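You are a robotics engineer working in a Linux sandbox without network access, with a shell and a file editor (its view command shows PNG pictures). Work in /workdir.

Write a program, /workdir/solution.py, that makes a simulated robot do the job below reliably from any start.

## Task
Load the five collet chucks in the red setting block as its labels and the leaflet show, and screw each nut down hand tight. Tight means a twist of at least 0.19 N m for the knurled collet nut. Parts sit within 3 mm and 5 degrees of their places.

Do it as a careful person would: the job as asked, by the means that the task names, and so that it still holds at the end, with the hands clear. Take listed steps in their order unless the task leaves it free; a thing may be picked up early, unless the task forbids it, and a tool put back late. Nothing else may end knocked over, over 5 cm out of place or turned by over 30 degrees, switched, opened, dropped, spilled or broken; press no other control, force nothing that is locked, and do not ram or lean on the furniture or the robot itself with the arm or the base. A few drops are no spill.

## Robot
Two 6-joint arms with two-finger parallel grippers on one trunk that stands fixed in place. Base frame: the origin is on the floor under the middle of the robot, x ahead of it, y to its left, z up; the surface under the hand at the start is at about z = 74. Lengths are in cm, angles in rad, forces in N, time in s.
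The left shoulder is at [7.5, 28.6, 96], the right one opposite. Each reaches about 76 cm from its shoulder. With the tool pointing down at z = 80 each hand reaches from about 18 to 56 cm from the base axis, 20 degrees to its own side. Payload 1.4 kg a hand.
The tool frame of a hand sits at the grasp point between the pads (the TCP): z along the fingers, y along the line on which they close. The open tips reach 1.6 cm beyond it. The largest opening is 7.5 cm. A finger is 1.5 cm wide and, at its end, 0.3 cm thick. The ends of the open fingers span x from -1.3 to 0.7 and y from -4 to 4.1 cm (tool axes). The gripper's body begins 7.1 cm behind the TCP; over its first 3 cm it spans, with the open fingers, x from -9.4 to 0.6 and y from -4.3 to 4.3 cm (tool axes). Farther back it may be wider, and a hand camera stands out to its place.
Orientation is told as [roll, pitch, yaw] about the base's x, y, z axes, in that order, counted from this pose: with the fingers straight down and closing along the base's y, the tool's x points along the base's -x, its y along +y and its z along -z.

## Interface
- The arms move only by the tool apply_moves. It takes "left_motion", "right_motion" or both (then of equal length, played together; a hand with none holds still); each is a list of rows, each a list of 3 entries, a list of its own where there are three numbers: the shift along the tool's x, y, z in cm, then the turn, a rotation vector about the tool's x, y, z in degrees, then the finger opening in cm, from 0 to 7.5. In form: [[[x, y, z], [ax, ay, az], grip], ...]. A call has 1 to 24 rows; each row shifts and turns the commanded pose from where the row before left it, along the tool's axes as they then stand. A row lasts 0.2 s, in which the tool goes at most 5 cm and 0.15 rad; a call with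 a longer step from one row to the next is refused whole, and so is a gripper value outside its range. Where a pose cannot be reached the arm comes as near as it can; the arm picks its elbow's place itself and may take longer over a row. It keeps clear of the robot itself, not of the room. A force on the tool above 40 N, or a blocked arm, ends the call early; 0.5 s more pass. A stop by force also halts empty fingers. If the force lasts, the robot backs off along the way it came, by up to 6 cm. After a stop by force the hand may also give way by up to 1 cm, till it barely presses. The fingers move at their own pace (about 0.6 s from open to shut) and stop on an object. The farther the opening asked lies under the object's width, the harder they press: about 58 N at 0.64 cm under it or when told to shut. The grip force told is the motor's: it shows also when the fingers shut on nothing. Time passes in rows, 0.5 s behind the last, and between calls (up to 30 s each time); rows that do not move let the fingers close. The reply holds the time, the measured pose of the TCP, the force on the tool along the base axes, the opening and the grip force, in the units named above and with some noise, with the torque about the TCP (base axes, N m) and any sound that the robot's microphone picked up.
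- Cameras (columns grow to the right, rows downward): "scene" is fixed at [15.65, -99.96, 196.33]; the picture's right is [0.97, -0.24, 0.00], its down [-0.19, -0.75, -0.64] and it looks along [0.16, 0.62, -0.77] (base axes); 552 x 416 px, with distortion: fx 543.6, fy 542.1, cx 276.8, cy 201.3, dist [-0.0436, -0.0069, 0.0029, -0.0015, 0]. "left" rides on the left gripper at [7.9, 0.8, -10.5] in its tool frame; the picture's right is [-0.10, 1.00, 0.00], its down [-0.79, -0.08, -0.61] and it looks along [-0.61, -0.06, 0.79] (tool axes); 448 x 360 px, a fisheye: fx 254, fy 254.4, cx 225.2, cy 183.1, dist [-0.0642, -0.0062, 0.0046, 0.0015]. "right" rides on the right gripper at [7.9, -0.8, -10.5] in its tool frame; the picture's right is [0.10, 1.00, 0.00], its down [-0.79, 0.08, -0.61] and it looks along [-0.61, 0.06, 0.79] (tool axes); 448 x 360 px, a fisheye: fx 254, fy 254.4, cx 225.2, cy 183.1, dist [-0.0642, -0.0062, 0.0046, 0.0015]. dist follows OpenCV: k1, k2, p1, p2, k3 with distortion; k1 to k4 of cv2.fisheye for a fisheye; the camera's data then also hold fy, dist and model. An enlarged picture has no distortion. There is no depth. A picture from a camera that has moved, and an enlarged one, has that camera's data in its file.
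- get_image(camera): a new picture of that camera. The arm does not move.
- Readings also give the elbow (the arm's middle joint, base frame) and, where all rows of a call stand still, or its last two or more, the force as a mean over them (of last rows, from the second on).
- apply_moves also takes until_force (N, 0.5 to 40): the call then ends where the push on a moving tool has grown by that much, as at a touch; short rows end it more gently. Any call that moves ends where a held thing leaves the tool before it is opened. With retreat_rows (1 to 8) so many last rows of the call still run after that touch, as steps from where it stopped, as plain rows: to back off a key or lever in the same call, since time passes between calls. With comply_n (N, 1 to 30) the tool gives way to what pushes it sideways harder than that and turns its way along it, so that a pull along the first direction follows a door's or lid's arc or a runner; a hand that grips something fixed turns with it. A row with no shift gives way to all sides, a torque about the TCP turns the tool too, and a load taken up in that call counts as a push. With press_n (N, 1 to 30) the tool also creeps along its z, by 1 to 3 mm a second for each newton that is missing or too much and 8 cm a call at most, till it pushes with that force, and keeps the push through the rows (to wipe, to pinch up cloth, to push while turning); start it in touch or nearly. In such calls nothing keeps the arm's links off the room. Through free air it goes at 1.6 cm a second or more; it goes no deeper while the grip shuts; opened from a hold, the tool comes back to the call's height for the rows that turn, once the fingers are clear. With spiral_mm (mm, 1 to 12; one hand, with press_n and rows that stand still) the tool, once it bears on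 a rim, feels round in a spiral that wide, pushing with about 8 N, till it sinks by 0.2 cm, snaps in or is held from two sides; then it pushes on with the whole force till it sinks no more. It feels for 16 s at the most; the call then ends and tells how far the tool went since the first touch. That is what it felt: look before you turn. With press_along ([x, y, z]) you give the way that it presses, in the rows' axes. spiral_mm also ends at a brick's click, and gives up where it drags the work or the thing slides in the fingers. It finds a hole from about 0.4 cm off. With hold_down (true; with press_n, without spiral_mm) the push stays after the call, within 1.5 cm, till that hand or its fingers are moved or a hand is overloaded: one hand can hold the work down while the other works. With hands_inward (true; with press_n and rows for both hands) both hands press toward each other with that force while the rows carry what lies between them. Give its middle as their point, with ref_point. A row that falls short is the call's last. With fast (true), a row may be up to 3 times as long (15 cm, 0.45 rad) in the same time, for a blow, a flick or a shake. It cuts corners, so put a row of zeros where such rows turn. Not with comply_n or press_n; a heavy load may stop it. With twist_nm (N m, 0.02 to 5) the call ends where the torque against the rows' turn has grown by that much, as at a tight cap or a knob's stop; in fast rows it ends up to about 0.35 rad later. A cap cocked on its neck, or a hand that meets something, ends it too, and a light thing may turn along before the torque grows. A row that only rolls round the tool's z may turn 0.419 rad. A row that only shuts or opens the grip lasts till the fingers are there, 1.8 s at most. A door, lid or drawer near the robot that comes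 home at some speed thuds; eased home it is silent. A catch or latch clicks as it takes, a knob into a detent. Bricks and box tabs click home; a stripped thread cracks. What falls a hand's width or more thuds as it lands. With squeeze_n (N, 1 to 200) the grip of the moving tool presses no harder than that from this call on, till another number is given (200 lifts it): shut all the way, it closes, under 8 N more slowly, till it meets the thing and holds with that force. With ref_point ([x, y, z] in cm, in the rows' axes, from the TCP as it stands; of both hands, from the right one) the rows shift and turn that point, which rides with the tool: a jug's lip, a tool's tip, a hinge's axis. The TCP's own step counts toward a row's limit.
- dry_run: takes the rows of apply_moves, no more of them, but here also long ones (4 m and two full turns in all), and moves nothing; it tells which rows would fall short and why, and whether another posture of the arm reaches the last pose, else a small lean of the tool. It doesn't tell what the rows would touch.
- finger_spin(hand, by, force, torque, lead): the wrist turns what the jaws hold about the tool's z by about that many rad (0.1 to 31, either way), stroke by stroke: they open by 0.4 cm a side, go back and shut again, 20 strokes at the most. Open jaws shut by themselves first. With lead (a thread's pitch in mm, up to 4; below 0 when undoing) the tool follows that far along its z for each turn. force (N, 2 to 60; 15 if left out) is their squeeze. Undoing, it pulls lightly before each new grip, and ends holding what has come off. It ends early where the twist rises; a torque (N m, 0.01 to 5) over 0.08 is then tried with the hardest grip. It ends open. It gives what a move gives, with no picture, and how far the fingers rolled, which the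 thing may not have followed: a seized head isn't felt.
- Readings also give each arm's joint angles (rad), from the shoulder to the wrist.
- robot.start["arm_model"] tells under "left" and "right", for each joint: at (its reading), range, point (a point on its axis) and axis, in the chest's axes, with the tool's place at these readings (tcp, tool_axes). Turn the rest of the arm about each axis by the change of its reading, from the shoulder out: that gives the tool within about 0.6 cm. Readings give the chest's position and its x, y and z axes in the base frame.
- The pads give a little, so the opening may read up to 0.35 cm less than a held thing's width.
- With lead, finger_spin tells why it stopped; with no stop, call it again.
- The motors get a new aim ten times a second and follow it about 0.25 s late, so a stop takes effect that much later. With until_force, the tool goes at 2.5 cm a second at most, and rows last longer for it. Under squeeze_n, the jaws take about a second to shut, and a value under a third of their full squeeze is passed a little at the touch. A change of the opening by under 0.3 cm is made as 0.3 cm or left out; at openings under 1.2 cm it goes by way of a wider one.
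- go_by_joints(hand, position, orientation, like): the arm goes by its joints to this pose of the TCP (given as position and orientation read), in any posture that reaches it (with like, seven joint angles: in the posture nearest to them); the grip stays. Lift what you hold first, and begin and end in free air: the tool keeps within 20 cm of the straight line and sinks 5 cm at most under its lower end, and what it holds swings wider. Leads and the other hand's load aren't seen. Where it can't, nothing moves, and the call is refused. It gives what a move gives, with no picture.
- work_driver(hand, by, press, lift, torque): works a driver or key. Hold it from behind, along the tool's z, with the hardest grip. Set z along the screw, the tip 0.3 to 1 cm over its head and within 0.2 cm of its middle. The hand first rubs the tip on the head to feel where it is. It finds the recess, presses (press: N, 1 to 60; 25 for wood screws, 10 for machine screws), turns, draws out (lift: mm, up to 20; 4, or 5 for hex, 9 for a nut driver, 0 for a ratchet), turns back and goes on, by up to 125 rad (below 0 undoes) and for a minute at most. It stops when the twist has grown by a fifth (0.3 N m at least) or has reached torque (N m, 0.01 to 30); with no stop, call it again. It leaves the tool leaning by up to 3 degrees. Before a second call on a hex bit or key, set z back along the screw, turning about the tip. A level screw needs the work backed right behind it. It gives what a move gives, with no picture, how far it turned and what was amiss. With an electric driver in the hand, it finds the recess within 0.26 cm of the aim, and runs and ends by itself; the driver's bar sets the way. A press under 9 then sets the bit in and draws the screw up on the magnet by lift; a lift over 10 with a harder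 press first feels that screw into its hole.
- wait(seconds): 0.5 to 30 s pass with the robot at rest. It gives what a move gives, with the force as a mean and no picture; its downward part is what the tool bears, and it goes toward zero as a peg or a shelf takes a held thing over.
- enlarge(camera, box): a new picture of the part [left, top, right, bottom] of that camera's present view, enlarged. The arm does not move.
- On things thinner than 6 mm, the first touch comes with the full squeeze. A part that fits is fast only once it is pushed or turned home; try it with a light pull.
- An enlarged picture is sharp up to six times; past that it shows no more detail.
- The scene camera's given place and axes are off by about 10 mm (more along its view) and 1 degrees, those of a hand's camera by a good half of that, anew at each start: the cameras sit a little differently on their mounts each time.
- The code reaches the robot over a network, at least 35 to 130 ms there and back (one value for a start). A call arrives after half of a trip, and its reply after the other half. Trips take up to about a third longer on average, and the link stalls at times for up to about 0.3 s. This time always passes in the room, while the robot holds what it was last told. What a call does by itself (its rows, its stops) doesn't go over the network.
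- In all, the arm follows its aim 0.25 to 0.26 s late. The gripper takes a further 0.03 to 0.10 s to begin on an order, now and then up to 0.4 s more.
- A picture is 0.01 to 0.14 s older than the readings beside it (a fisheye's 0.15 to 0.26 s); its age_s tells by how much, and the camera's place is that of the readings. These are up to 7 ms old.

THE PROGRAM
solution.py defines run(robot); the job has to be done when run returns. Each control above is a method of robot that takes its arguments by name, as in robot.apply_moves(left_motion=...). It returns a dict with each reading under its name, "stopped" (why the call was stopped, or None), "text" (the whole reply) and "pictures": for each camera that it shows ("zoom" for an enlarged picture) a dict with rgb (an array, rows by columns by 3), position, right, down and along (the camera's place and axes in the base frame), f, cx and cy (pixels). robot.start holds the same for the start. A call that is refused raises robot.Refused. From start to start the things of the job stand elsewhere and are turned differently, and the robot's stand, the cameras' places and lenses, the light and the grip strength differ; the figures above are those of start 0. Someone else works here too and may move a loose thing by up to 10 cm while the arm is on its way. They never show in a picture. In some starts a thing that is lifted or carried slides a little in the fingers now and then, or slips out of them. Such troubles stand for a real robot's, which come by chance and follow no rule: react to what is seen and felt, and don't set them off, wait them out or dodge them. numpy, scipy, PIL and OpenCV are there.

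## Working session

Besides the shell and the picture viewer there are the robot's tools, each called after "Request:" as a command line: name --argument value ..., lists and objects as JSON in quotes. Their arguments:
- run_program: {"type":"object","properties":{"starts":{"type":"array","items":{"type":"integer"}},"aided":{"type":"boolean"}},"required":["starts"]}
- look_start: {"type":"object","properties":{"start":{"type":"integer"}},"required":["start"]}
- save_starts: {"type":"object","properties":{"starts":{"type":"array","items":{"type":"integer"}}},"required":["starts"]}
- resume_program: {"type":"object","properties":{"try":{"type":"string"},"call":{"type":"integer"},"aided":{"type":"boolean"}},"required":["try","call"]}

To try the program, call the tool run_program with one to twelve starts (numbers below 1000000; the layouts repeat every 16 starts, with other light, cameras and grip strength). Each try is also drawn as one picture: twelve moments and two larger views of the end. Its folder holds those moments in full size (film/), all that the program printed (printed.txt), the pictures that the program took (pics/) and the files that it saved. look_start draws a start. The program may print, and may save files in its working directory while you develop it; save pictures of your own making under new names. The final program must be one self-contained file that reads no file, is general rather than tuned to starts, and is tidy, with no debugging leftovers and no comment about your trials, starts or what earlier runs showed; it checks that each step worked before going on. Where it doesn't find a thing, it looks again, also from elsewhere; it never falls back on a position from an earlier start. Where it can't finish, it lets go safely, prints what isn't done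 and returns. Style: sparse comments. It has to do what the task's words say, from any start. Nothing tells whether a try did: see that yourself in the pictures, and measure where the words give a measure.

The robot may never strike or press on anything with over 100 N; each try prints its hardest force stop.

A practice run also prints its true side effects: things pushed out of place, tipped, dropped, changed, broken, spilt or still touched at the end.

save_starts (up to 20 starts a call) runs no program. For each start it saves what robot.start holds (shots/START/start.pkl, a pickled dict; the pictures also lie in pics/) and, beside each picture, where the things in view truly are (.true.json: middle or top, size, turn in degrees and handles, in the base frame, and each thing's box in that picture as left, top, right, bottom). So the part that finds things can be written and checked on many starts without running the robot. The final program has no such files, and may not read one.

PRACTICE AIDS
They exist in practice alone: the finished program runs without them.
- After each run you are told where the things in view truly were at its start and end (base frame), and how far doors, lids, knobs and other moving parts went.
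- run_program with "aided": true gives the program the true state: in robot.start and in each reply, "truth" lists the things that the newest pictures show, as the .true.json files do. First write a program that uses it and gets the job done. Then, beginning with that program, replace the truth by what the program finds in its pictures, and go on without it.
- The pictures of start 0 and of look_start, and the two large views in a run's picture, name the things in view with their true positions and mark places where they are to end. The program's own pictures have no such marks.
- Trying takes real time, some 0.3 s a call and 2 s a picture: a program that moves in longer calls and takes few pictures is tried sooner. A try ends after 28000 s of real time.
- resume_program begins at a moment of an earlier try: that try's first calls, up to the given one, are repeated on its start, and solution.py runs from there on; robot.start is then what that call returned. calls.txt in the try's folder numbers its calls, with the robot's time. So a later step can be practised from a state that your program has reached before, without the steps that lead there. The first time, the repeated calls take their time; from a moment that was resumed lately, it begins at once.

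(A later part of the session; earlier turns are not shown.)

```bash
cd /workdir/dev; cat src/40_find.py
```

```text
# ---------------------------------------------------------------- finding things

WOOD, GLARE, SHADE, DARK, STEEL, WHITE, RED, YELLOW, GREEN, BLUE, PURPLE, UNSEEN, ANY = range(13)
TINTS = {6: [RED], 8: [YELLOW], 9: [GREEN], 10: [BLUE], 12: [WHITE, STEEL, GLARE, SHADE]}
RINGS = {6: (0.98, -0.22), 8: (0.25, -1.11), 9: (-0.68, -0.43), 10: (-0.26, 0.51), 12: (0.04, -0.06)}
COATS = {6: [YELLOW], 8: [STEEL, WHITE, WOOD, GLARE, SHADE], 9: [DARK, STEEL], 10: [DARK], 12: [PURPLE]}
PAINT = {"block": (RED, DARK, DARK), "leaflet": (WHITE,), "rack": (BLUE,), "stand": (BLUE,), "strip": (BLUE,)}
PALE_WOOD = np.array([1.09, 1.0, 0.87])
CELL, SURE = 0.3, 0.45


def covered(view):
    """The pixels that the robot's hands and arms take up."""
    mask = np.zeros(view.rgb.shape[:2], np.uint8)
    for thing in view.fingers:
        for box in thing.shape.boxes:
            corners = carry(thing.pose, box[:3] + box[3:] * CUBE)
            if ((corners - view.eye) @ view.pose[:3, 2]).min() > 1:
                cv2.fillConvexPoly(mask, cv2.convexHull(np.int32(np.clip(view.project(corners), -4000, 4000))), 1)
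    return mask > 0


def bench_colours(view, near=24, far=71):
    """Colours from where the bench should be, and which of them are burnt out."""
    spots = np.mgrid[near:far:1.5, -57:57:1.5, BENCH:BENCH + 1].reshape(3, -1).T
    uv = view.project(spots)
    u, v = np.int32(uv[view.inside(uv) & (uv[:, 1] < 300) & ((spots - view.eye) @ view.pose[:3, 2] > 3)]).T
    return view.rgb[v, u].astype(float), view.burnt[v, u]


def balance(views, arm):
    """Takes a camera's colour cast out, so that the bench shows as pale wood."""
    own = [view for view in views if view.arm is arm]
    seen = np.vstack([colours[~burnt] for colours, burnt in (bench_colours(view, 33, 62) for view in own)]) + 1
    tints = seen / seen[:, 1:2]
    pale = (abs(np.log(tints)) < 0.35).all(1) & (seen[:, 1] > max(90, np.median(seen[:, 1])))
    gains = PALE_WOOD / np.median(tints[pale], axis=0) if pale.sum() > 50 else np.ones(3)
    arm.gains = arm.gains * gains
    for view in own:
        view.rgb = tinted(view.rgb, gains)


def colour_classes(view):
    """The class of each pixel, judged against the colour of the bench in the same picture."""
    seen, burnt = bench_colours(view)
    wooden = ~burnt & (seen[:, 0] > 1.06 * seen[:, 2]) & (seen[:, 0] < 1.3 * seen[:, 1]) & (seen[:, 1] > 70)
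    glaring = burnt.sum() > wooden.sum()
    seen = np.outer(seen[burnt, 2], PALE_WOOD / PALE_WOOD[2]) if glaring else seen[wooden]
    if len(seen) < 10:
        return np.full(view.rgb.shape[:2], UNSEEN, np.uint8)
    wood = np.median(seen[seen[:, 1] >= np.percentile(seen[:, 1], 35)], axis=0)
    r, light, b = np.moveaxis(np.log((cv2.GaussianBlur(view.rgb, (0, 0), 0.5) + np.float32(12)) / np.float32(wood + 12)), -1, 0)
    r, b = r - light, b - light
    rules = [(view.burnt & glaring, GLARE), (r > 0.36, RED), ((r < -0.28) & (b < 0.1), GREEN), (b < -0.28, YELLOW), (b - r > 0.5, BLUE),
             ((b > 0.26) & (r > 0.05), PURPLE), (light + 1.6 * np.clip(0.13 - b, 0, 0.2) < -0.72, DARK),
             ((b > 0.065) & (light > -0.2), WHITE), (b > 0.065, STEEL), (glaring & (light < -0.2), SHADE)]
    out = np.select(*zip(*rules), WOOD).astype(np.uint8)
    out[covered(view)] = UNSEEN
    return out


def depth_picture(view, fixtures, bench):
    """For every other pixel, the depth of the nearest fixture and the colour that it would show (any, off the bench)."""
    u, v = np.meshgrid(*(np.arange(0.5, n, 2, dtype=np.float32) for n in view.size))
    rays = np.dstack([(u - view.centre[0]) / view.f, (v - view.centre[1]) / view.f, np.ones_like(u)]).astype(np.float32)
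    depth, tint = np.full(u.shape, 1e3, np.float32), np.full(u.shape, UNSEEN, np.uint8)
    if bench is not None:
        ways = rays @ view.pose[:3, :3].T
        tint[beyond(bench, view.eye + ways * (BENCH - view.eye[2]) / np.minimum(ways[..., 2:], -1e-3)) > 0] = ANY
    for thing in fixtures:
        local = inverse(thing.pose) @ view.pose
        pace = 1 / (rays @ np.float32(local[:3, :3].T) + np.float32(1e-7)).transpose(2, 0, 1)
        for box, colour in zip(thing.shape.boxes, PAINT[thing.kind]):
            middle = np.float32(box[:3] - local[:3, 3])[:, None, None] * pace
            half = np.float32(box[3:] + 0.1)[:, None, None] * abs(pace)
            near, far = (middle - half).max(0), (middle + half).min(0)
            hit = (near < far) & (near > 0) & (near < depth)
            depth[hit], tint[hit] = near[hit], colour
    return depth, tint


class Evidence:
    """Votes of several pictures on the colour at any point, and maps of them over a patch of the bench."""

    def __init__(self, views, things=(), bench=None, middle=(46, 0), half=(38, 72)):
        self.views, self.pictures, self.known, self.layers = list(views), [], [], {}
        self.fixtures = [thing for thing in things if thing.kind in PAINT]
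        ranges = (np.arange(m - h, m + h, CELL) for m, h in zip(middle, np.broadcast_to(half, 2)))
        self.grid = np.stack(np.meshgrid(*ranges, indexing="ij"), -1)
        self.ground, self.paint = np.full(self.grid.shape[:2], BENCH), np.full(self.grid.shape[:2], WOOD)
        self.usable = np.ones(self.ground.shape, bool) if bench is None else beyond(bench, self.grid) < 1.0
        for thing in self.fixtures:
            local = carry(inverse(thing.pose), self.at(BENCH))
            if thing.kind == "leaflet":
                self.usable &= (local[..., 0] < -0.3) | (abs(local[..., 1]) > 24.5)
                continue
            for box, colour in list(zip(thing.shape.boxes, PAINT[thing.kind]))[::-1]:
                inside = (abs(local[..., :2]) < box[3:5]).all(-1)
                self.ground[inside], self.paint[inside] = BENCH + box[2] + box[5], colour
        # Straight edges of the bench and the fixtures look like thin parts.
        off_edge = CELL * sum(ndimage.distance_transform_edt(side) for side in (self.ground > BENCH, self.ground == BENCH))
        self.open = np.clip((off_edge - 0.6) / 0.8, 0, 1) * (1 if bench is None else np.clip(-beyond(bench, self.grid) / 3, 0, 1))
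        for view in views:
            classes = colour_classes(view)
            depth, tint = (a.repeat(2, 0).repeat(2, 1) for a in depth_picture(view, self.fixtures, bench))
            classes[(classes == tint) | (tint == ANY) & np.isin(classes, (DARK, STEEL, WHITE, YELLOW))] += UNSEEN
            self.pictures.append((classes, depth.astype(np.float16)))
        self.explain([thing for thing in things if thing.kind not in PAINT])

    @property
    def things(self):
        return self.fixtures + self.known

    def at(self, height):
        return np.dstack([self.grid, np.broadcast_to(height, self.grid.shape[:2])])

    def spot(self, cell, height=0.0):
        return np.r_[self.grid[cell], self.ground[cell] + height]

    def explain(self, parts):
        """Takes the pixels of known parts out of the vote."""
        ring = about(Z, np.arange(10) * np.pi / 5)[..., 0]
        for part in parts:
            rings = carry(part.pose, np.array([ring * (r + 0.08) + z * Z for z, r in part.shape.outline]))
            for view, (classes, _) in zip(self.views, self.pictures):
                if (part.middle - view.eye) @ view.pose[:3, 2] > 7:
                    uv = np.int32(np.rint(view.project(rings)))
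                    for pair in np.concatenate([uv[:-1], uv[1:]], 1):
                        cv2.fillConvexPoly(classes, cv2.convexHull(pair), UNSEEN)
        self.known += parts
        self.layers = {} if parts else self.layers

    def layer(self, height):
        if height not in self.layers:
            self.layers[height] = np.float16(self.votes(self.at(self.ground + height))[0] * self.usable[..., None])
        return np.float32(self.layers[height])

    def coloured(self, height, tints):
        """The share of the pictures that see these colours, other than the ground's, through each cell at this height."""
        wanted = np.isin(np.arange(UNSEEN), tints) & (np.arange(UNSEEN) != self.paint[..., None])
        return (self.layer(height) * wanted).sum(-1) * (self.ground < BENCH + 1)

    def solid(self, height):
        return self.coloured(height, range(DARK, UNSEEN))

    def votes(self, points, normals=None):
        flat = np.float32(points).reshape(-1, 3)
        tally = np.zeros((len(flat), 2 * UNSEEN + 1), np.float32)
        for view, (classes, depth) in zip(self.views, self.pictures):
            x, y, z = ((flat - np.float32(view.eye)) @ np.float32(view.pose[:3, :3])).T
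            scale = np.float32(view.f) / np.maximum(z, 1)
            u, v = x * scale + np.float32(view.centre[0] + 0.5), y * scale + np.float32(view.centre[1] + 0.5)
            which = np.nonzero((z > 8) & (u > 0) & (v > 0) & (u < view.size[0]) & (v < view.size[1]))[0]
            if normals is not None:
                which = which[(unit(view.eye - flat[which]) * normals[which]).sum(1) > 0.25]
            pixel = v[which].astype(int), u[which].astype(int)
            tally[which, classes[pixel]] += (z[which] < depth[pixel] + 0.5) * np.minimum(scale[which] / 8, 2) ** 2
        doubtful = tally[:, UNSEEN + 1:2 * UNSEEN]
        tally = tally[:, :UNSEEN] + 0.15 * np.pad(doubtful, ((0, 0), (1, 0)))
        weight = tally.sum(1, keepdims=True)
        return (tally / (weight + 0.15)).reshape(*np.shape(points)[:-1], UNSEEN), weight.reshape(np.shape(points)[:-1])

    def shares(self, thing, bands, rim=()):
        """How much of some bands (z, r) round a thing, and of some rings on its top, shows each colour."""
        out = about(Z, np.arange(12) * np.pi / 6)[..., 0]
        points = carry(thing.pose, np.vstack([out * r + z * Z for z, r in [*bands, *rim]]))
        votes, weight = self.votes(points, np.vstack([out] * len(bands) + [Z] * 12 * len(rim)) @ thing.pose[:3, :3].T)
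        return weight @ votes / (weight.sum() + 0.5)


def bench_outline(evidence):
    """The lines (a, b, c) that bound the bench's top."""
    wood = ndimage.binary_opening(evidence.layer(0.0)[..., [WOOD, GLARE]].sum(-1) > 0.6, iterations=6)
    labels = ndimage.label(wood)[0]
    inner = labels[(abs(evidence.grid - (45, 0)) < (15, 40)).all(-1) & wood]
    return ConvexHull(cv2.boxPoints(cv2.minAreaRect(np.float32(evidence.grid[np.isin(labels, inner)])))).equations


def beyond(outline, points):
    return functools.reduce(np.maximum, (np.asarray(points)[..., :2] @ line[:2] + line[2] for line in outline))


def peaks(score, count, apart, least):
    score, out = np.array(score, np.float32), []
    while len(out) < count and score.max() > least:
        at = np.unravel_index(score.argmax(), score.shape)
        out.append(at)
        cv2.circle(score, (int(at[1]), int(at[0])), int(apart / CELL), -9, -1)
    return out


def matches(maps, patterns, reach, yaws=(0,)):
    """The best match of some patterns on some maps at each cell, and its yaw. A pattern is a function of x and y."""
    offsets = np.arange(-int(reach / CELL), int(reach / CELL) + 1) * CELL
    dx, dy = np.meshgrid(offsets, offsets, indexing="ij")
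    best, best_yaw = np.full(maps[0].shape, -9, np.float32), np.zeros(maps[0].shape)
    for yaw in yaws:
        x, y = dx * np.cos(yaw) + dy * np.sin(yaw), dy * np.cos(yaw) - dx * np.sin(yaw)
        score = 0
        for picture, pattern in zip(maps, patterns):
            inner, outer = pattern(x, y)
            outer = outer & ~inner
            score = score + cv2.filter2D(np.float32(picture), -1, np.float32(inner / inner.sum() - 0.7 * outer / max(outer.sum(), 1)))
        best_yaw[score > best] = yaw
        best = np.maximum(best, score)
    return best / len(maps), best_yaw


def best_views(thing, views, blockers, count=5):
    spots = np.vstack([thing.middle, (thing.corners + 2 * thing.middle) / 3])
    rated = []
    for view in views:
        seen = view.inside(view.project(spots)) & ((spots - view.eye) @ view.pose[:3, 2] > 5)
        if seen.any():
            seen &= ~hidden(spots, view.eye, [b for b in blockers if b is not thing] + view.fingers)
            rated.append((seen.mean() ** 2 * min(view.f / norm(thing.middle - view.eye), 25), view))
    rated.sort(key=lambda r: -r[0])
    return [view for rate, view in rated[:count] if rate > max(1, 0.35 * rated[0][0])]


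def find_fixture(kind, evidence, others):
    shape = FIXTURES[kind]
    box = shape.boxes[0]
    votes = evidence.votes(evidence.at(BENCH + box[2] + box[5]))[0][..., PAINT[kind][0]]
    for other in others:
        body = other.shape.boxes[0]
        votes[box_distance(carry(inverse(other.pose), evidence.at(BENCH + body[2])), body) < 0.2] = 0

    def pattern(x, y):
        holes = sum(np.hypot(x - a, y - b) < r for _, r, a, b in shape.rims) > 0
        return (abs(x) < box[3]) & (abs(y) < box[4]) & ~np.array(holes), (abs(x) < box[3] + 1.2) & (abs(y) < box[4] + 1.2)

    score, yaw = matches([votes], [pattern], np.hypot(box[3], box[4]) + 1.5, np.radians(np.arange(-90, 90, 3)))
    options = []
    for at, flip in itertools.product(peaks(score, 2, 3, 0.15), (0, np.pi) if shape is RACK else (0,)):
        thing = Thing(kind, shape, frame(about(Z, yaw[at] + flip), np.r_[evidence.grid[at], BENCH]))
        thing.rating = fit(thing, best_views(thing, evidence.views, others, 8), leeway(0.35, 0, 0.02), 0.8, blockers=others)
        options.append((thing.rating + score[at], thing))
    return max(options, key=lambda o: o[0])[1] if options else None


def find_leaflet(cloud, block):
    points = cloud[(abs(cloud[:, 0] - block.foot[0] - 26) < 20) & (abs(cloud[:, 2] - BENCH - 15) < 12)]
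    best = (11, None)
    for yaw in np.arange(-0.7, 0.7, 0.02):
        rot = about(Z, yaw) @ about(Y, np.radians(30))
        depth = points @ rot[:, 0]
        near = abs(depth[:, None] - depth) < 0.6
        if len(points) and near.sum(1).max() > best[0]:
            best = (near.sum(1).max(), rot, points[near[near.sum(1).argmax()]])
    if best[1] is None:
        return None
    local = best[2] @ best[1]
    local = local[abs(local[:, 1] - np.median(local[:, 1])) < 30]
    middle = best[1] @ [local[:, 0].mean(), (local[:, 1].min() + local[:, 1].max()) / 2, 0]
    return Thing("leaflet", LEAFLET, frame(best[1], middle + best[1][:, 2] * (BENCH - middle[2]) / best[1][2, 2]))


def find_fixtures(evidence, cloud):
    found = []
    for kind in FIXTURES:
        found += filter(None, [find_fixture(kind, evidence, found)])
    if not found or found[0].kind != "block":
        raise Trouble("the setting block is not in sight")
    return found + list(filter(None, [find_leaflet(cloud, found[0])]))


def read_labels(evidence, block):
    """The size that the colour of each pocket's label asks for."""
    band = np.array([(-3.2, y, z) for y in np.linspace(-2.4, 2.4, 13) for z in (6.0, 6.3, 6.6)])
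    votes = [evidence.votes(carry(block.pose, band + y * Y))[0].mean(0) for _, y in POCKETS]
    return max(itertools.permutations(SIZES), key=lambda sizes: sum(v[TINTS[size]].sum() for v, size in zip(votes, sizes)))


def lying(shape, middle, yaw, rise=0.0):
    rot = about(Z, yaw) @ about(Y, np.pi / 2 - rise)
    return frame(rot, middle - shape.length / 2 * rot[:, 2])


def chuck_rests(spot, yaw):
    """A chuck lies on its flange alone, or tipped onto its stud."""
    return [lying(CHUCK, np.r_[spot[:2], BENCH + height], yaw, rise) for height, rise in ((2.15, 0), (1.9, 0.227))]


def standing(shape, foot):
    """The poses of a part on its foot and on its head."""
    return [frame(pos=foot), frame(about(X, np.pi), foot + shape.length * Z)]


def disc(inner, outer):
    return lambda x, y: (np.hypot(x, y) < inner, np.hypot(x, y) < outer)


def outline_of(shape, border, head=99.0):
    """The pattern of a lying part, or of so much of its head end."""
    def pattern(x, y):
        away = shape.distance(np.stack([y, 0 * y, x + shape.length / 2], -1)).clip(0) * (abs(y) > 0.8 * shape.radius * (shape is not CHUCK))
        away = np.maximum(away, abs(x) - shape.length / 2)
        return (away <= 0.1) & (x > shape.length / 2 - head), (away > 0.1) & (away < border)
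    return pattern


def chuck_dark(x, y):
    x = x + 6.25
    return ((abs(x - 8.1) < 1) & (abs(y) < 2.1) | (abs(x - 9.7) < 0.6) & (abs(y) < 1.2) | (abs(x - 1.1) < 1.1) & (abs(y) < 0.45),
            (abs(x - 7) < 6.3) & (abs(y) < 2.9))


def guesses(kind, sizes, evidence, count):
    """Groups of poses in which a part of this kind may lie or stand; of each group one may be right."""
    fixtures, spot = {thing.kind: thing for thing in evidence.fixtures}, evidence.spot
    shape, yaws = new_part(kind, min(sizes), None).shape, np.radians(np.arange(0, 360, 6))
    if kind == "chuck":
        score, yaw = matches([evidence.coloured(2.0, [DARK]), evidence.solid(2.0)], [chuck_dark, outline_of(CHUCK, 1.2)], 8, yaws)
        for at in peaks(score, count + 4, 2, 0.2):
            yield [pose for by in (0, -0.9, 0.9) for pose in chuck_rests(spot(at) + by * about(Z, yaw[at])[:, 0], yaw[at])]
        for x, y in RACK_HOLES if "rack" in fixtures else ():
            yield [frame(pos=np.r_[fixtures["rack"].point(x, y, 0)[:2], BENCH + 0.72])]
        return
    tints = [DARK] if kind == "nut" else [tint for size in sizes for tint in (TINTS if kind == "collet" else COATS)[size] if tint > SHADE]
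    if kind == "nut":
        score = matches([evidence.layer(h)[..., DARK] for h in (1.0, 2.0)], [disc(1.6, 2.8)] * 2, 3)[0]
        for at in peaks(score * (evidence.ground < BENCH + 1), count + 3, 2.2, 0.25):
            yield standing(NUT, spot(at))
    if kind == "collet":
        score = matches([evidence.solid(3.4), evidence.solid(3.4) + evidence.coloured(3.4, tints)], [disc(0.8, 2)] * 2, 2)[0]
        for at in peaks(score, count + 4, 1.5, 0.15):
            yield standing(shape, spot(at))
        for x, y in PEGS if "strip" in fixtures else ():
            yield [frame(pos=fixtures["strip"].point(x, y, 0.8))]
    height, head = round(shape.radius, 1), 1.3 if kind == "collet" else 2.5
    maps = [evidence.solid(height), evidence.coloured(height, tints)]
    score, yaw = matches(maps, [outline_of(shape, 1.0), outline_of(shape, 1.0, head)], shape.length / 2 + 2, yaws)
    for at in peaks(score * evidence.open, count + 2, 1.5, 0.22):
        poses = [lying(shape, spot(at, shape.radius), yaw[at] + flip) for flip in (0, np.pi)]
        yield poses + standing(shape, spot(at))[1:] * (kind == "collet")


def likeness(thing, evidence):
    """How well the colours agree with a part in this pose."""
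    if thing.kind == "chuck":
        return min(evidence.shares(thing, [(7.5, 2.3), (8.85, 2.3), (9.7, 1.33)])[DARK],
                   1 - evidence.shares(thing, [(3.5, 1.07), (5.5, 1.37), (10.8, 1.33), (11.8, 1.38)])[[BLUE, RED]].sum())
    if thing.kind == "nut":
        return evidence.shares(thing, [(0.5, 1.75), (1.5, 1.75), (2.1, 1.6)])[DARK]
    if thing.kind == "collet":
        ring = evidence.shares(thing, [(2.9, 0.975)], [(3.66, 0.72), (3.66, 0.68)])
        body = evidence.shares(thing, [(0.65, 0.975), (1.0, 0.975)])
        others = [tints[0] for size, tints in TINTS.items() if size not in (thing.size, 12)]
        return min(1.3 * ring[TINTS[thing.size]].sum() - 2 * ring[others].sum(), 1 - body[others].sum() + body[BLUE] * thing.upright)
    return evidence.shares(thing, [(thing.shape.length - d, thing.shape.radius * 0.5) for d in (0.8, 1.5, 2.2)])[COATS[thing.size]].sum()


def ring_agrees(collet, view, blockers):
    """Whether a close picture shows the right colour at a collet's head, and none at its foot."""
    out = about(Z, np.arange(24) * np.pi / 12)[..., 0]
    ends = [(collet.size, [(2.65, 0.975), (3.05, 0.975), (3.66, 0.72)])] + [(12, [(0.65, 0.975), (1.0, 0.975), (0, 0.72)])] * (not collet.upright)
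    for size, bands in ends:
        points = carry(collet.pose, np.vstack([out * r + z * Z for z, r in bands]))
        normals = np.vstack([out, out, 0 * out + np.sign(bands[2][0] - 1) * Z]) @ collet.pose[:3, :3].T
        uv = view.project(points)
        seen = view.inside(uv) & ((unit(view.eye - points) * normals).sum(1) > 0.3) & ~hidden(points, view.eye, blockers + view.fingers)
        if seen.sum() > 8:
            r, g, b = np.log(sample(view.rgb, uv[seen]) + 12.0).T
            tint = np.median([r - g, b - g], axis=1)
            if all(min(RINGS, key=lambda other: norm(glare * tint - RINGS[other])) != size for glare in (1, 2)):
                return False
    return True


def freedom(thing, shift, rise=0.05):
    """Leeway of a part at rest."""
    if abs(thing.axis[2]) > 0.8:
        return leeway((shift, shift, rise), 0.012)
    return leeway((shift, shift, rise), (0, 0.012), shift * 1.2 / thing.shape.length, about(Z, heading(thing.axis)))


def clash(a, b):
    line = carry(a.pose, np.outer(np.linspace(max(0.2 * a.shape.length, 1.1), a.shape.length - 1.1, 7), Z))
    return b.distance(line).min() < 0.4 or norm(a.middle - b.middle) < 1.5


def rate(options, evidence, shift=0.25):
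    """Fits the likeliest of these parts to the pictures; each gets a rating."""
    options = [(likeness(t, evidence), t) for t in options if not any(clash(t, k) for k in evidence.known)]
    options = [t for like, t in sorted(options, key=lambda o: -o[0])[:3] if like > max(0.2, 0.6 * max(o[0] for o in options))]
    views = options and best_views(options[0], evidence.views, evidence.things)
    for thing in options if views else ():
        for wide in (2.6 * shift, shift) if thing.kind == "chuck" else (shift,):
            thing.rating = fit(thing, views, freedom(thing, wide), 2 * wide, blockers=evidence.things, count=120)
        thing.rating *= min(likeness(thing, evidence), 0.7) / 0.7
    return options


def find_in_stand(evidence, stand, sizes):
    """Which of these cutters stands in which hole."""
    table = {}
    for size, (x, y) in itertools.product(sizes, STAND_HOLES):
        cutter = new_part("cutter", size, frame(pos=stand.point(x, y, 0.4)))
        above = evidence.shares(cutter, [(cutter.shape.length + d, 0.1) for d in (0.7, 1.2)])[[DARK, YELLOW, PURPLE]].sum()
        rate([cutter], evidence, 0.1)
        cutter.rating *= 1 - above
        table[size, (x, y)] = cutter
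    holes = max(itertools.permutations(STAND_HOLES, len(sizes)), key=lambda h: sum(table[key].rating for key in zip(sizes, h)))
    return [table[key] for key in zip(sizes, holes)]


def find_parts(evidence, missing):
    """Looks for these (kind, size) of parts; gives those that it is sure of, and the doubtful ones."""
    missing, sure, doubtful = list(missing), [], []

    def choose(rated, least=SURE):
        chosen = []
        for thing in sorted(rated, key=lambda t: -t.rating):
            if thing.rating > 0.2 and (thing.kind, thing.size) in missing and not any(clash(thing, t) for t in chosen):
                (chosen if thing.rating > least else doubtful).append(thing)
                if thing.rating > least:
                    missing.remove((thing.kind, thing.size))
        evidence.explain(chosen)
        sure.extend(chosen)

    for stand in (t for t in evidence.fixtures if t.kind == "stand"):
        sizes = [size for kind, size in missing if kind == "cutter"]
        choose(find_in_stand(evidence, stand, sizes), 0.3 if len(sizes) == len(SIZES) else SURE)
    for kind in ("chuck", "nut", "collet", "cutter"):
        wanted = [size for other, size in missing if other == kind]
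        rounds = [[size] for size in wanted] if kind == "cutter" else [set(wanted) - {12}, set(wanted) & {12}]
        for sizes in filter(None, rounds):
            groups = guesses(kind, sizes, evidence, len(wanted))
            choose([t for poses in groups for t in rate([new_part(kind, size, pose) for pose in poses for size in sizes], evidence)])
    return sure, [t for t in doubtful if not any(clash(t, other) for other in sure)]


def leftovers(evidence, searched):
    """Places not yet searched where something unexplained shows, then those that no picture shows well; the largest first."""
    low = ndimage.binary_erosion(evidence.usable & (evidence.ground < BENCH + 1), iterations=3)
    for part in evidence.known:
        low &= part.distance(evidence.at(part.middle[2])) > 1.0
    for spot in searched:
        low &= norm(evidence.grid - spot[:2]) > 4
    blind = np.clip(1 - evidence.votes(evidence.at(BENCH + 1.5))[1] / 1.5, 0, 1)
    odd = np.maximum.reduce([evidence.solid(0.4) - 0.2, evidence.solid(1.0) - 0.2, evidence.solid(3.4) - 0.2]) * (1 - blind)
    return [evidence.spot(at, 1.5) for picture, least in ((odd, 0.05), (blind, 0.25))
            for at in peaks(cv2.blur(np.float32(picture * low * evidence.open ** 3), (7, 7)), 4, 7, least)]


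def level(views, arms, tracks, tips, things):
    """Calibrates again, now with the known heights of things that rest on the bench."""
    rows, heights = [], []
    for thing in things:
        number = tracks[0].max() + 1 + len(heights)
        trials = [(views.index(view), copy.copy(view)) for view in best_views(thing, views, things, 7)]
        seen = [(number, i, trial.own_rays(trial.project(thing.middle))) for i, trial in trials
                if fit(thing, [trial], leeway(0), 0.35, 0.2, things, count=120) > 0.4]
        if len(seen) > 2:
            rows += seen
            heights.append((number, thing.middle[2] + BENCH - thing.foot[2]))
    if rows:
        adjust(views, arms, [np.concatenate([a, b]) for a, b in zip(tracks, zip(*rows))], tips, np.repeat([0.004, 0.002, 0.0012], 3), heights)
    for thing in things:
        thing.pose[2, 3] = BENCH
        thing.rating = fit(thing, best_views(thing, views, things, 8), leeway((0.3, 0.3, 0), 0, 0.01), 0.6, blockers=things)
```

```bash
cd /workdir/dev; cat src/00_head.py src/10_arm.py src/20_view.py src/24_parts.py; cat build.py
```

```text
"""Loads five collet chucks in the setting block: chucks, collets, cutters, then nuts. Units: cm, rad, N."""
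import contextlib
import copy
import functools
import itertools
from collections import Counter
from dataclasses import dataclass

import cv2
import numpy as np
import scipy.sparse as sparse
from scipy import ndimage
from scipy.optimize import linear_sum_assignment
from scipy.sparse.csgraph import dijkstra
from scipy.spatial import ConvexHull
from scipy.spatial.transform import Rotation

cv2.setNumThreads(1)
X, Y, Z = np.eye(3)
DOWN = np.diag([-1.0, 1.0, -1.0])


class Trouble(Exception):
    """A step did not work out."""


class NotFound(Trouble):
    """A search of the whole bench was in vain."""


class Jam(Trouble):
    """A part does not enter its seat."""


class MixUp(Trouble):
    """A part is not of the size that it was taken for."""

    def __init__(self, part):
        super().__init__(f"the {part.kind} is of another size")
        self.kind = part.kind


# ---------------------------------------------------------------- geometry

def norm(v):
    return np.sqrt(np.einsum("...i,...i", v, v))


def unit(v):
    v = np.asarray(v, float)
    return v / (norm(v)[..., None] + 1e-12)


def skew(v):
    v = np.asarray(v, float)
    k = np.zeros(v.shape[:-1] + (3, 3))
    k[..., 0, 1], k[..., 0, 2], k[..., 1, 2] = -v[..., 2], v[..., 1], -v[..., 0]
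    return k - np.swapaxes(k, -1, -2)


def turn(v):
    v = np.asarray(v, float)
    a = norm(v)[..., None, None]
    k = skew(unit(v))
    return np.eye(3) + np.sin(a) * k + (1 - np.cos(a)) * (k @ k)


def about(axis, angle):
    return turn(np.multiply.outer(angle, axis))


def turn_vector(rot):
    return Rotation.from_matrix(rot).as_rotvec()


def turn_between(a, b):
    c = np.cross(a, b)
    return turn(unit(c) * np.arctan2(norm(c), np.dot(a, b)))


def frame(rot=np.eye(3), pos=(0, 0, 0)):
    rot, pos = np.asarray(rot, float), np.asarray(pos, float)
    m = np.zeros(np.broadcast_shapes(rot.shape[:-2], pos.shape[:-1]) + (4, 4))
    m[..., :3, :3], m[..., :3, 3], m[..., 3, 3] = rot, pos, 1
    return m


def inverse(m):
    rot = np.swapaxes(m[..., :3, :3], -1, -2)
    return frame(rot, -(rot @ m[..., :3, 3:])[..., 0])


def carry(m, points):
    return np.asarray(points, float) @ np.swapaxes(m[..., :3, :3], -1, -2) + m[..., None, :3, 3]


def shifted(m, by):
    return frame(m[..., :3, :3], m[..., :3, 3] + by)


def swung(m, rot, centre):
    return frame(rot, centre - rot @ centre) @ m


def nudge(v):
    return frame(turn(v[3:]), v[:3])


def gap(a, b):
    off = inverse(a) @ b
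    return np.r_[off[:3, 3], turn_vector(off[:3, :3])]


def blend(a, b, steps):
    t = np.linspace(0, 1, steps + 1)[1:, None]
    rot = a[:3, :3] @ turn(t * turn_vector(a[:3, :3].T @ b[:3, :3]))
    return frame(rot, a[:3, 3] + t * (b[:3, 3] - a[:3, 3]))


def wrap(angle, period=2 * np.pi):
    return (angle + period / 2) % period - period / 2


def heading(v):
    return np.arctan2(v[..., 1], v[..., 0])


# ---------------------------------------------------------------- arm model

UPPER, FORE, WRIST, BEND = 26.4, 25.214, 7.407, 0.2405
TIP = np.array([4.4, 0.0, 16.62])
LOW = np.array([-2.5, -1.53, BEND + 0.2, -1.535, -1.535, -2.059])
HIGH = np.array([2.5, 2.05, 3.05, 1.535, 1.535, 2.059])
PLAY = np.radians([0.125, 0, 0, 0, 0.055, 0.027])
SAG = np.radians([0, 0.053, 0.045, 0.62, 1.15, 0])
YIELD = np.radians([0.9, 0.85, 1.03, 6.3, 6.9, 7.4])
LEAN = nudge(np.array([0, 0, 0.2, 0, -0.013, 0]))
MASSES = (1.25, 0.85, 0.45, 0.35, 0.5)


class Arm:
    """Kinematics of one arm, and what has been learnt about the errors of its readings."""

    def __init__(self, name, start):
        self.name, self.side = name, 1 if name == "left" else -1
        self.given_root = frame(pos=(6.0, 30.0 * self.side, 96.0))
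        self.root = self.given_root @ LEAN
        self.offsets, self.play, self.sag = np.zeros(6), np.zeros(6), SAG.copy()
        self.read = self.pose_in(start)
        self.given_mount = inverse(self.read) @ camera_pose(start["pictures"][name])
        self.mount, self.gains = self.given_mount.copy(), np.ones(3)
        self.joints = self.joints_read(self.read)
        self.width, self.grip = start[name + "_width"], 7.5
        self.load, self.hold, self.first_hold, self.pivot, self.slant = None, frame(), frame(), np.zeros(3), 0.0
        self.weight, self.lever = 0.0, np.zeros(3)
        self.aim = self.joints

    def pose_in(self, reply):
        rot = Rotation.from_euler("xyz", reply[self.name + "_orientation"]).as_matrix()
        return frame(rot @ DOWN, reply[self.name + "_position"])

    def chain(self, q):
        """Points on the six joints, their axes and the tool's pose."""
        q0, q1, q2, q3, q4, q5 = np.moveaxis(q, -1, 0)
        yaw = self.root[:3, :3] @ about(Z, q0)
        out, side, up = np.moveaxis(yaw, -1, 0)

        def link(pitch):
            return np.sin(pitch)[..., None] * out + np.cos(pitch)[..., None] * up

        p1 = self.root[:3, 3] + 2 * out
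        p2 = p1 + UPPER * link(q1)
        p3 = p2 + FORE * link(q1 + q2 - BEND)
        p4 = p3 + WRIST * link(q1 + q2 + q3)
        wrist = yaw @ about(Y, q1 + q2 + q3)
        rot = wrist @ about(X, -q4) @ about(Z, q5)
        points = np.stack([p1 - 2 * out, p1, p2, p3, p4, p4], -2)
        axes = np.stack([up, side, side, side, -wrist[..., 0], rot[..., 2]], -2)
        return points, axes, frame(rot, p4 + rot @ TIP)

    def forward(self, q):
        return self.chain(q)[2]

    def inverse(self, pose):
        """Joint angles for a pose, and their least distance from a limit (below 0: out of reach)."""
        pose = inverse(self.root) @ pose
        rot = pose[..., :3, :3]
        w = pose[..., :3, 3] - rot @ TIP
        q0 = heading(w)
        m = about(Z, -q0) @ rot
        q4 = np.arcsin(np.clip(m[..., 1, 2], -1, 1))
        pitch = np.arctan2(m[..., 0, 2], m[..., 2, 2]) % (2 * np.pi)
        r = norm(w[..., :2]) - 2 - WRIST * np.sin(pitch)
        z = w[..., 2] - WRIST * np.cos(pitch)
        c = (r * r + z * z - UPPER ** 2 - FORE ** 2) / (2 * UPPER * FORE)
        elbow = np.arccos(np.clip(c, -1, 1))
        q1 = np.arctan2(r, z) - np.arctan2(FORE * np.sin(elbow), UPPER + FORE * np.cos(elbow))
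        q = np.stack([q0, q1, elbow + BEND, pitch - q1 - elbow - BEND, q4, np.arctan2(m[..., 1, 0], m[..., 1, 1])], -1)
        return q, self.room(q)

    def joints_read(self, pose):
        return self.inverse(self.root @ inverse(self.given_root) @ pose)[0]

    def room(self, q):
        """The least distance from a limit; the wrist also keeps off the first joint's axis."""
        pitches = np.cumsum(q[..., 1:4], -1) - [0, BEND, 0]
        out = 2 + np.sin(pitches) @ [UPPER, FORE, WRIST]
        return np.minimum(np.minimum(q - self.offsets - LOW, HIGH + self.offsets - q).min(-1), (out - 5) / 10)

    def torques(self, q):
        p, axes, tool = self.chain(q)
        centres = [(p[..., k, :] + p[..., k + 1, :]) / 2 for k in (1, 2, 3)]
        centres += [p[..., 4, :] + d * tool[..., :3, 2] for d in (3, 8)]
        total = np.zeros(np.shape(q))
        for k, (centre, mass) in enumerate(zip(centres, MASSES)):
            moment = (np.cross(centre[..., None, :] - p, -0.0981 * mass * Z) * axes).sum(-1)
            total[..., :k + 2] += moment[..., :k + 2]
        return total

    def leverage(self, q):
        """Joint torques for each newton that hangs from the point lever of the tool."""
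        p, axes, tool = self.chain(q)
        return (np.cross(carry(tool, [self.lever]) - p, -0.01 * Z) * axes).sum(-1)

    def bias(self, q):
        return self.offsets + self.sag * (self.torques(q) + (self.weight and self.weight * self.leverage(q)))

    def follow(self, q):
        self.play = np.clip(self.play - (q - self.joints), -PLAY, PLAY)
        self.joints = q

    def true_joints(self, q=None, play=None):
        q, play = (self.joints, self.play) if q is None else (q, play)
        return q + self.bias(q) + play

    @property
    def tool(self):
        return self.forward(self.true_joints())

    def camera(self, q=None, play=None):
        return self.forward(self.true_joints(q, play)) @ self.mount

    def commands(self, q, weight, fresh):
        """Commands that take the soft joints through these true angles, and the readings that go with them.

        The weight borne changes to this one on the way. With fresh, what the last command was off by fades out.
        """
        t = np.linspace(0, 1, len(q))[:, None]
        borne = self.leverage(q) * (self.weight + t * (weight - self.weight))
        readings = q - self.offsets - self.sag * (self.torques(q) + borne) - self.play
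        aims = readings - YIELD * borne
        return aims + (self.aim - aims[0]) * (1 - fresh * t), readings

    def assume_free(self):
        self.aim = self.joints - YIELD * self.weight * self.leverage(self.joints)


# ---------------------------------------------------------------- pictures

def camera_pose(picture):
    u, _, vt = np.linalg.svd(np.array([picture["right"], picture["down"], picture["along"]], float).T)
    return frame(u @ vt, picture["position"])


def tinted(rgb, gains):
    return np.ascontiguousarray(np.clip(np.rint(rgb * gains), 0, 255), np.uint8)


class View:
    """An enlarged picture of a hand's camera, with the best known pose of that camera."""

    def __init__(self, picture, arm):
        self.rgb, self.f = tinted(picture["rgb"], arm.gains), float(picture["f"])
        self.burnt = (picture["rgb"].max(-1) > 250) & (picture["rgb"].min(-1) > 190)
        self.centre = np.array([picture["cx"], picture["cy"]], float) - 0.5
        self.size = np.array(self.rgb.shape[1::-1])
        self.arm, self.width = arm, arm.width
        self.joints = arm.joints_read(camera_pose(picture) @ inverse(arm.given_mount))
        self.play = arm.play.copy()
        self.pose = arm.camera(self.joints, self.play)
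        self.fingers = finger_things(arm.tool, arm.width)

    @property
    def eye(self):
        return self.pose[:3, 3]

    @property
    def tool(self):
        return self.pose @ inverse(self.arm.mount)

    def project(self, points):
        c = (points - self.eye) @ self.pose[:3, :3]
        return c[..., :2] / np.maximum(c[..., 2:], 0.5) * self.f + self.centre

    def inside(self, uv, border=2):
        return ((uv >= border) & (uv <= self.size - 1 - border)).all(-1)

    def own_rays(self, uv):
        d = (np.asarray(uv, float) - self.centre) / self.f
        return unit(np.concatenate([d, np.ones(d.shape[:-1] + (1,))], -1))

    def rays(self, uv):
        return self.own_rays(uv) @ self.pose[:3, :3].T


def sample(image, uv):
    flat = np.ascontiguousarray(uv, np.float32).reshape(-1, 2)
    rows = np.resize(flat, (len(flat) // 1024 + 1, 1024, 2))
    out = cv2.remap(image, rows, None, cv2.INTER_LINEAR, borderMode=cv2.BORDER_REPLICATE)
    return out.reshape(-1, *image.shape[2:])[:len(flat)].reshape(uv.shape[:-1] + image.shape[2:])


def fisheye_pixels(lens, rays):
    r = norm(rays[..., :2]) + 1e-9
    a = np.arctan2(r, rays[..., 2])
    bent = a * (1 + sum(k * a ** (2 * i + 2) for i, k in enumerate(lens["dist"])))
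    return rays[..., :2] * (bent / r)[..., None] * [lens["f"], lens["fy"]] + [lens["cx"], lens["cy"]]


# ---------------------------------------------------------------- the things of the job

BENCH = 74.0
SIZES = (6, 8, 9, 10, 12)
SIGNS = list(itertools.product((-1, 1), repeat=2))

CHUCK = Shape(
    [(0, 0.3), (0.2, 0.55), (0.55, 0.55), (0.7, 0.35), (1.85, 0.35), (1.85, 0.82), (2.25, 0.82), (2.25, 0.89), (7.1, 1.6),
     (7.1, 2.3), (7.9, 2.3), (8.13, 1.9), (8.4, 1.9), (8.62, 2.3), (9.1, 2.3), (9.1, 1.33), (11.3, 1.33), (11.3, 1.38),
     (12.4, 1.38), (12.53, 1.25), (12.53, 1.1), (12.42, 1.0), (9.8, 1.0)],
    rims=[(0.1, 0.45), (1.85, 0.82), (2.25, 0.89), (7.1, 1.6), (7.12, 2.3), (9.04, 2.3), (10.3, 1.33), (12.42, 1.0), (12.42, 1.38)])
NUT = Shape([(0, 1.75), (1.98, 1.75), (2.22, 1.54), (2.22, 0.82), (1.85, 0.82), (1.85, 1.42), (0, 1.42), (0, 1.75)],
            rims=[(0.05, 1.75), (0, 1.42), (1.98, 1.75), (2.22, 1.54), (2.22, 0.82)])


def collet_shape(bore):
    return Shape([(0, 0.8), (0.2, 0.975), (3.35, 0.975), (3.35, 0.77), (3.66, 0.77), (3.66, bore + 0.08), (3.57, bore), (0, bore), (0, 0.8)],
                 rims=[(0, bore), (0, 0.8), (0.2, 0.975), (2.41, 0.975), (3.27, 0.975), (3.35, 0.77), (3.65, 0.77), (3.57, bore)])


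def cutter_shape(radius, shank, length, point):
    return Shape([(0, radius - 0.06), (0.06, radius), (shank, radius), (length - point, radius), (length, 0.01)],
                 rims=[(0.04, radius), (shank, radius), (length - point / 2, radius * (0.5 if point else 0.85))],
                 flanks=[((0.1, radius), (shank, radius)), ((shank, radius * 0.93), (length - point, radius * 0.93))])


COLLETS = {size: collet_shape(size / 20 + 0.025) for size in SIZES}
CUTTERS = {6: cutter_shape(0.3, 4.16, 9.3, 0.2), 8: cutter_shape(0.4, 4.4, 7.2, 0), 9: cutter_shape(0.45, 6.5, 10.5, 0),
           10: cutter_shape(0.5, 5.2, 8.0, 0.5), 12: cutter_shape(0.6, 5.0, 8.3, 0)}

POCKETS = [(0, y) for y in (12.8, 6.4, 0, -6.4, -12.8)]
KEYS = [(s * 2.35, y) for _, y in POCKETS for s in (-1, 1)]
BLOCK = Shape(
    boxes=[span(3.2, 16.5, (3.65, 7.65)), span(2.9, 16.4, (0.8, 3.65)), span(4, 19.4, (0, 0.8))]
    + [span(0.6, 0.75, (7.65, 8.5)) + [x, y, 0, 0, 0, 0] for x, y in KEYS]
    + [span(0.6, 0.6, (0.8, 1.4)) + [s * 2.4, t * 18.2, 0, 0, 0, 0] for s, t in SIGNS],
    rims=[(7.65, 1.62, x, y) for x, y in POCKETS],
    lines=rectangle(3.2, 16.5, 7.62, trim=0.4) + rectangle(4, 19.4, 0.8, trim=0.2) + [((-3.2, -16, 7.4), (-3.2, 16, 7.4))]
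    + [line for key in KEYS for line in rectangle(0.6, 0.65, 8.5, key, 0.1)])
RACK_HOLES = [(-3.5, -7), (-3.5, 0), (-3.5, 7), (3.5, -3.5), (3.5, 3.5)]
RACK = Shape(boxes=[span(7, 10.8, (0, 7.8))], rims=[(7.8, 1.65, x, y) for x, y in RACK_HOLES], lines=rectangle(7, 10.8, 7.8, trim=0.4))
RACK_ENDS = Shape(boxes=[span(7, 0.3, (0, 7.8)) + [0, y, 0, 0, 0, 0] for y in (-10.5, 10.5)])
STAND_HOLES = [(0, y) for y in (8, 4, 0, -4, -8)]
STAND = Shape(boxes=[span(2, 10, (0, 2.6))], lines=rectangle(2, 10, 2.6, trim=0.4) + rectangle(2, 10, 0.1, trim=0.4))
PEGS = [(0, y) for y in (9.2, 4.6, 0, -4.6, -9.2)]
STRIP = Shape(boxes=[span(2.2, 11.5, (0, 0.8))] + [span(0.2, 0.2, (0.8, 2.1)) + [x, y, 0, 0, 0, 0] for x, y in PEGS],
              lines=rectangle(2.2, 11.5, 0.8, trim=0.3))
LEAFLET = Shape(boxes=[span((0, 3), 23, (-1, 32))])
FIXTURES = {"block": BLOCK, "rack": RACK, "stand": STAND, "strip": STRIP}
KINDS = ("chuck", "collet", "cutter", "nut")


def new_part(kind, size, pose):
    shape = {"chuck": CHUCK, "nut": NUT}.get(kind) or {"collet": COLLETS, "cutter": CUTTERS}[kind][size]
    return Thing(kind, shape, pose, size)


"""build.py [extras]: dev build (notes kept).  build.py final: the tidy file."""
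import glob,sys,re
def text(extra=()):
    return ''.join(open(f).read().strip('\n')+'\n\n\n' for f in sorted(glob.glob('/workdir/dev/src/*.py'))+list(extra))
def final():
    s=text().replace('    def note(self, *what):\n        pass\n\n','')
    return ''.join(l for l in s.splitlines(True) if not re.match(r'\s*self\.(note|save)\(',l))
if __name__=='__main__':
    open('/workdir/dev/sol.py','w').write(text(['/workdir/dev/harness.py']))
    if sys.argv[1:]==['live']:
        s=text(['/workdir/dev/harness.py']);compile(s,'live','exec');open('/workdir/dev/live.py','w').write(s);sys.argv.pop()
    s=final() if sys.argv[1:]==['final'] else text(['/workdir/dev/'+f for f in ['harness.py','x_run.py']+sys.argv[1:]])
    compile(s,'solution','exec');open('/workdir/solution.py','w').write(s.rstrip()+'\n')
```

```bash
cd /workdir/dev; cat fb.sh t_fb.py; cat t_insp.py; ls -lt /tmp/*.txt /tmp/fb* 2>/dev/null | head -20
```

```text
#!/bin/bash
timeout 560 python3 t_fb.py $1 0 2 & timeout 560 python3 t_fb.py $1 1 2; wait; python3 t_fr.py $1 v
"""t_fb.py tag k n : finder benchmark on cached surveys"""
from t_all import *
import sol
tag,k,n=sys.argv[1],int(sys.argv[2]),int(sys.argv[3])
full=[(kk,s*(kk in('collet','cutter'))) for kk in KINDS for s in SIZES];out={}
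if 'C' in tag: full=full[:5]
for f in sorted(glob.glob('/tmp/sv/*.pkl'))[k::n]:
    V,things,bench=unflat(pickle.load(open(f,'rb')),{});t=time.process_time()
    s,d=find_parts(Evidence(V,things,bench),full)
    off=[t for t in things if t.kind=='stand'][0].foot
    out[os.path.basename(f)[:-4]]=([(t.kind,t.size,t.middle,t.axis,float(t.rating)) for t in s],[(t.kind,t.size,t.middle,t.axis,float(t.rating)) for t in d],time.process_time()-t)
pickle.dump(out,open(f'/tmp/fb_{tag}_{k}.pkl','wb'))
import sys
from util import *
import re
full=Counter([(k,s*(k in('collet','cutter'))) for k in KINDS for s in SIZES])
k,n=int(sys.argv[1]),int(sys.argv[2]);i=0
for run in sys.argv[3:]:
    run=os.path.basename(run)
    for l in open(f'/workdir/runs/{run}/log.txt'):
        m=re.search(r'n(\d+)_inspect \[([^\]]*)\] (\(.*?\)) (\(.*?\))',l)
        if not m: continue
        spot=np.array(m[2].split(),float)
        i+=1
        if i%n!=k: continue
        views,found,things=unflat(pickle.load(open(f'/workdir/runs/{run}/n{m[1]}_inspect.pkl','rb')),{})
        for v in views: v.burnt=(v.rgb.max(-1)>250)&(v.rgb.min(-1)>190)
        things=[t for t in things if all(norm(t.middle-f.middle)>1e-6 for f in found)]
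        missing=list((full-Counter((t.kind,t.size) for t in things)).elements())
        s,d=find_parts(Evidence(views,things,state(run)['bench'],spot[:2],18),missing)
        new=' '.join(f'{t.kind}{t.size}@{t.middle.round(1)}:{t.rating:.2f}' for t in s)
        if s or m[3]!='()': print(run,m[1],spot,'OLD',m[3],m[4],'NEW',new,flush=True)
-rw-r--r-- 1 agent agent  2149 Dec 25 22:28 /tmp/p2.txt
-rw-r--r-- 1 agent agent  2180 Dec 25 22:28 /tmp/p1.txt
-rw-r--r-- 1 agent agent 60416 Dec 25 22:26 /tmp/fb_b_0.pkl
-rw-r--r-- 1 agent agent 60167 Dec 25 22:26 /tmp/fb_b_1.pkl
-rw-r--r-- 1 agent agent 15757 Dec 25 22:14 /tmp/fb_C1_1.pkl
-rw-r--r-- 1 agent agent 15758 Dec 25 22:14 /tmp/fb_C1_0.pkl
-rw-r--r-- 1 agent agent 60918 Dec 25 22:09 /tmp/fb_a_0.pkl
-rw-r--r-- 1 agent agent 61665 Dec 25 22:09 /tmp/fb_a_1.pkl
```

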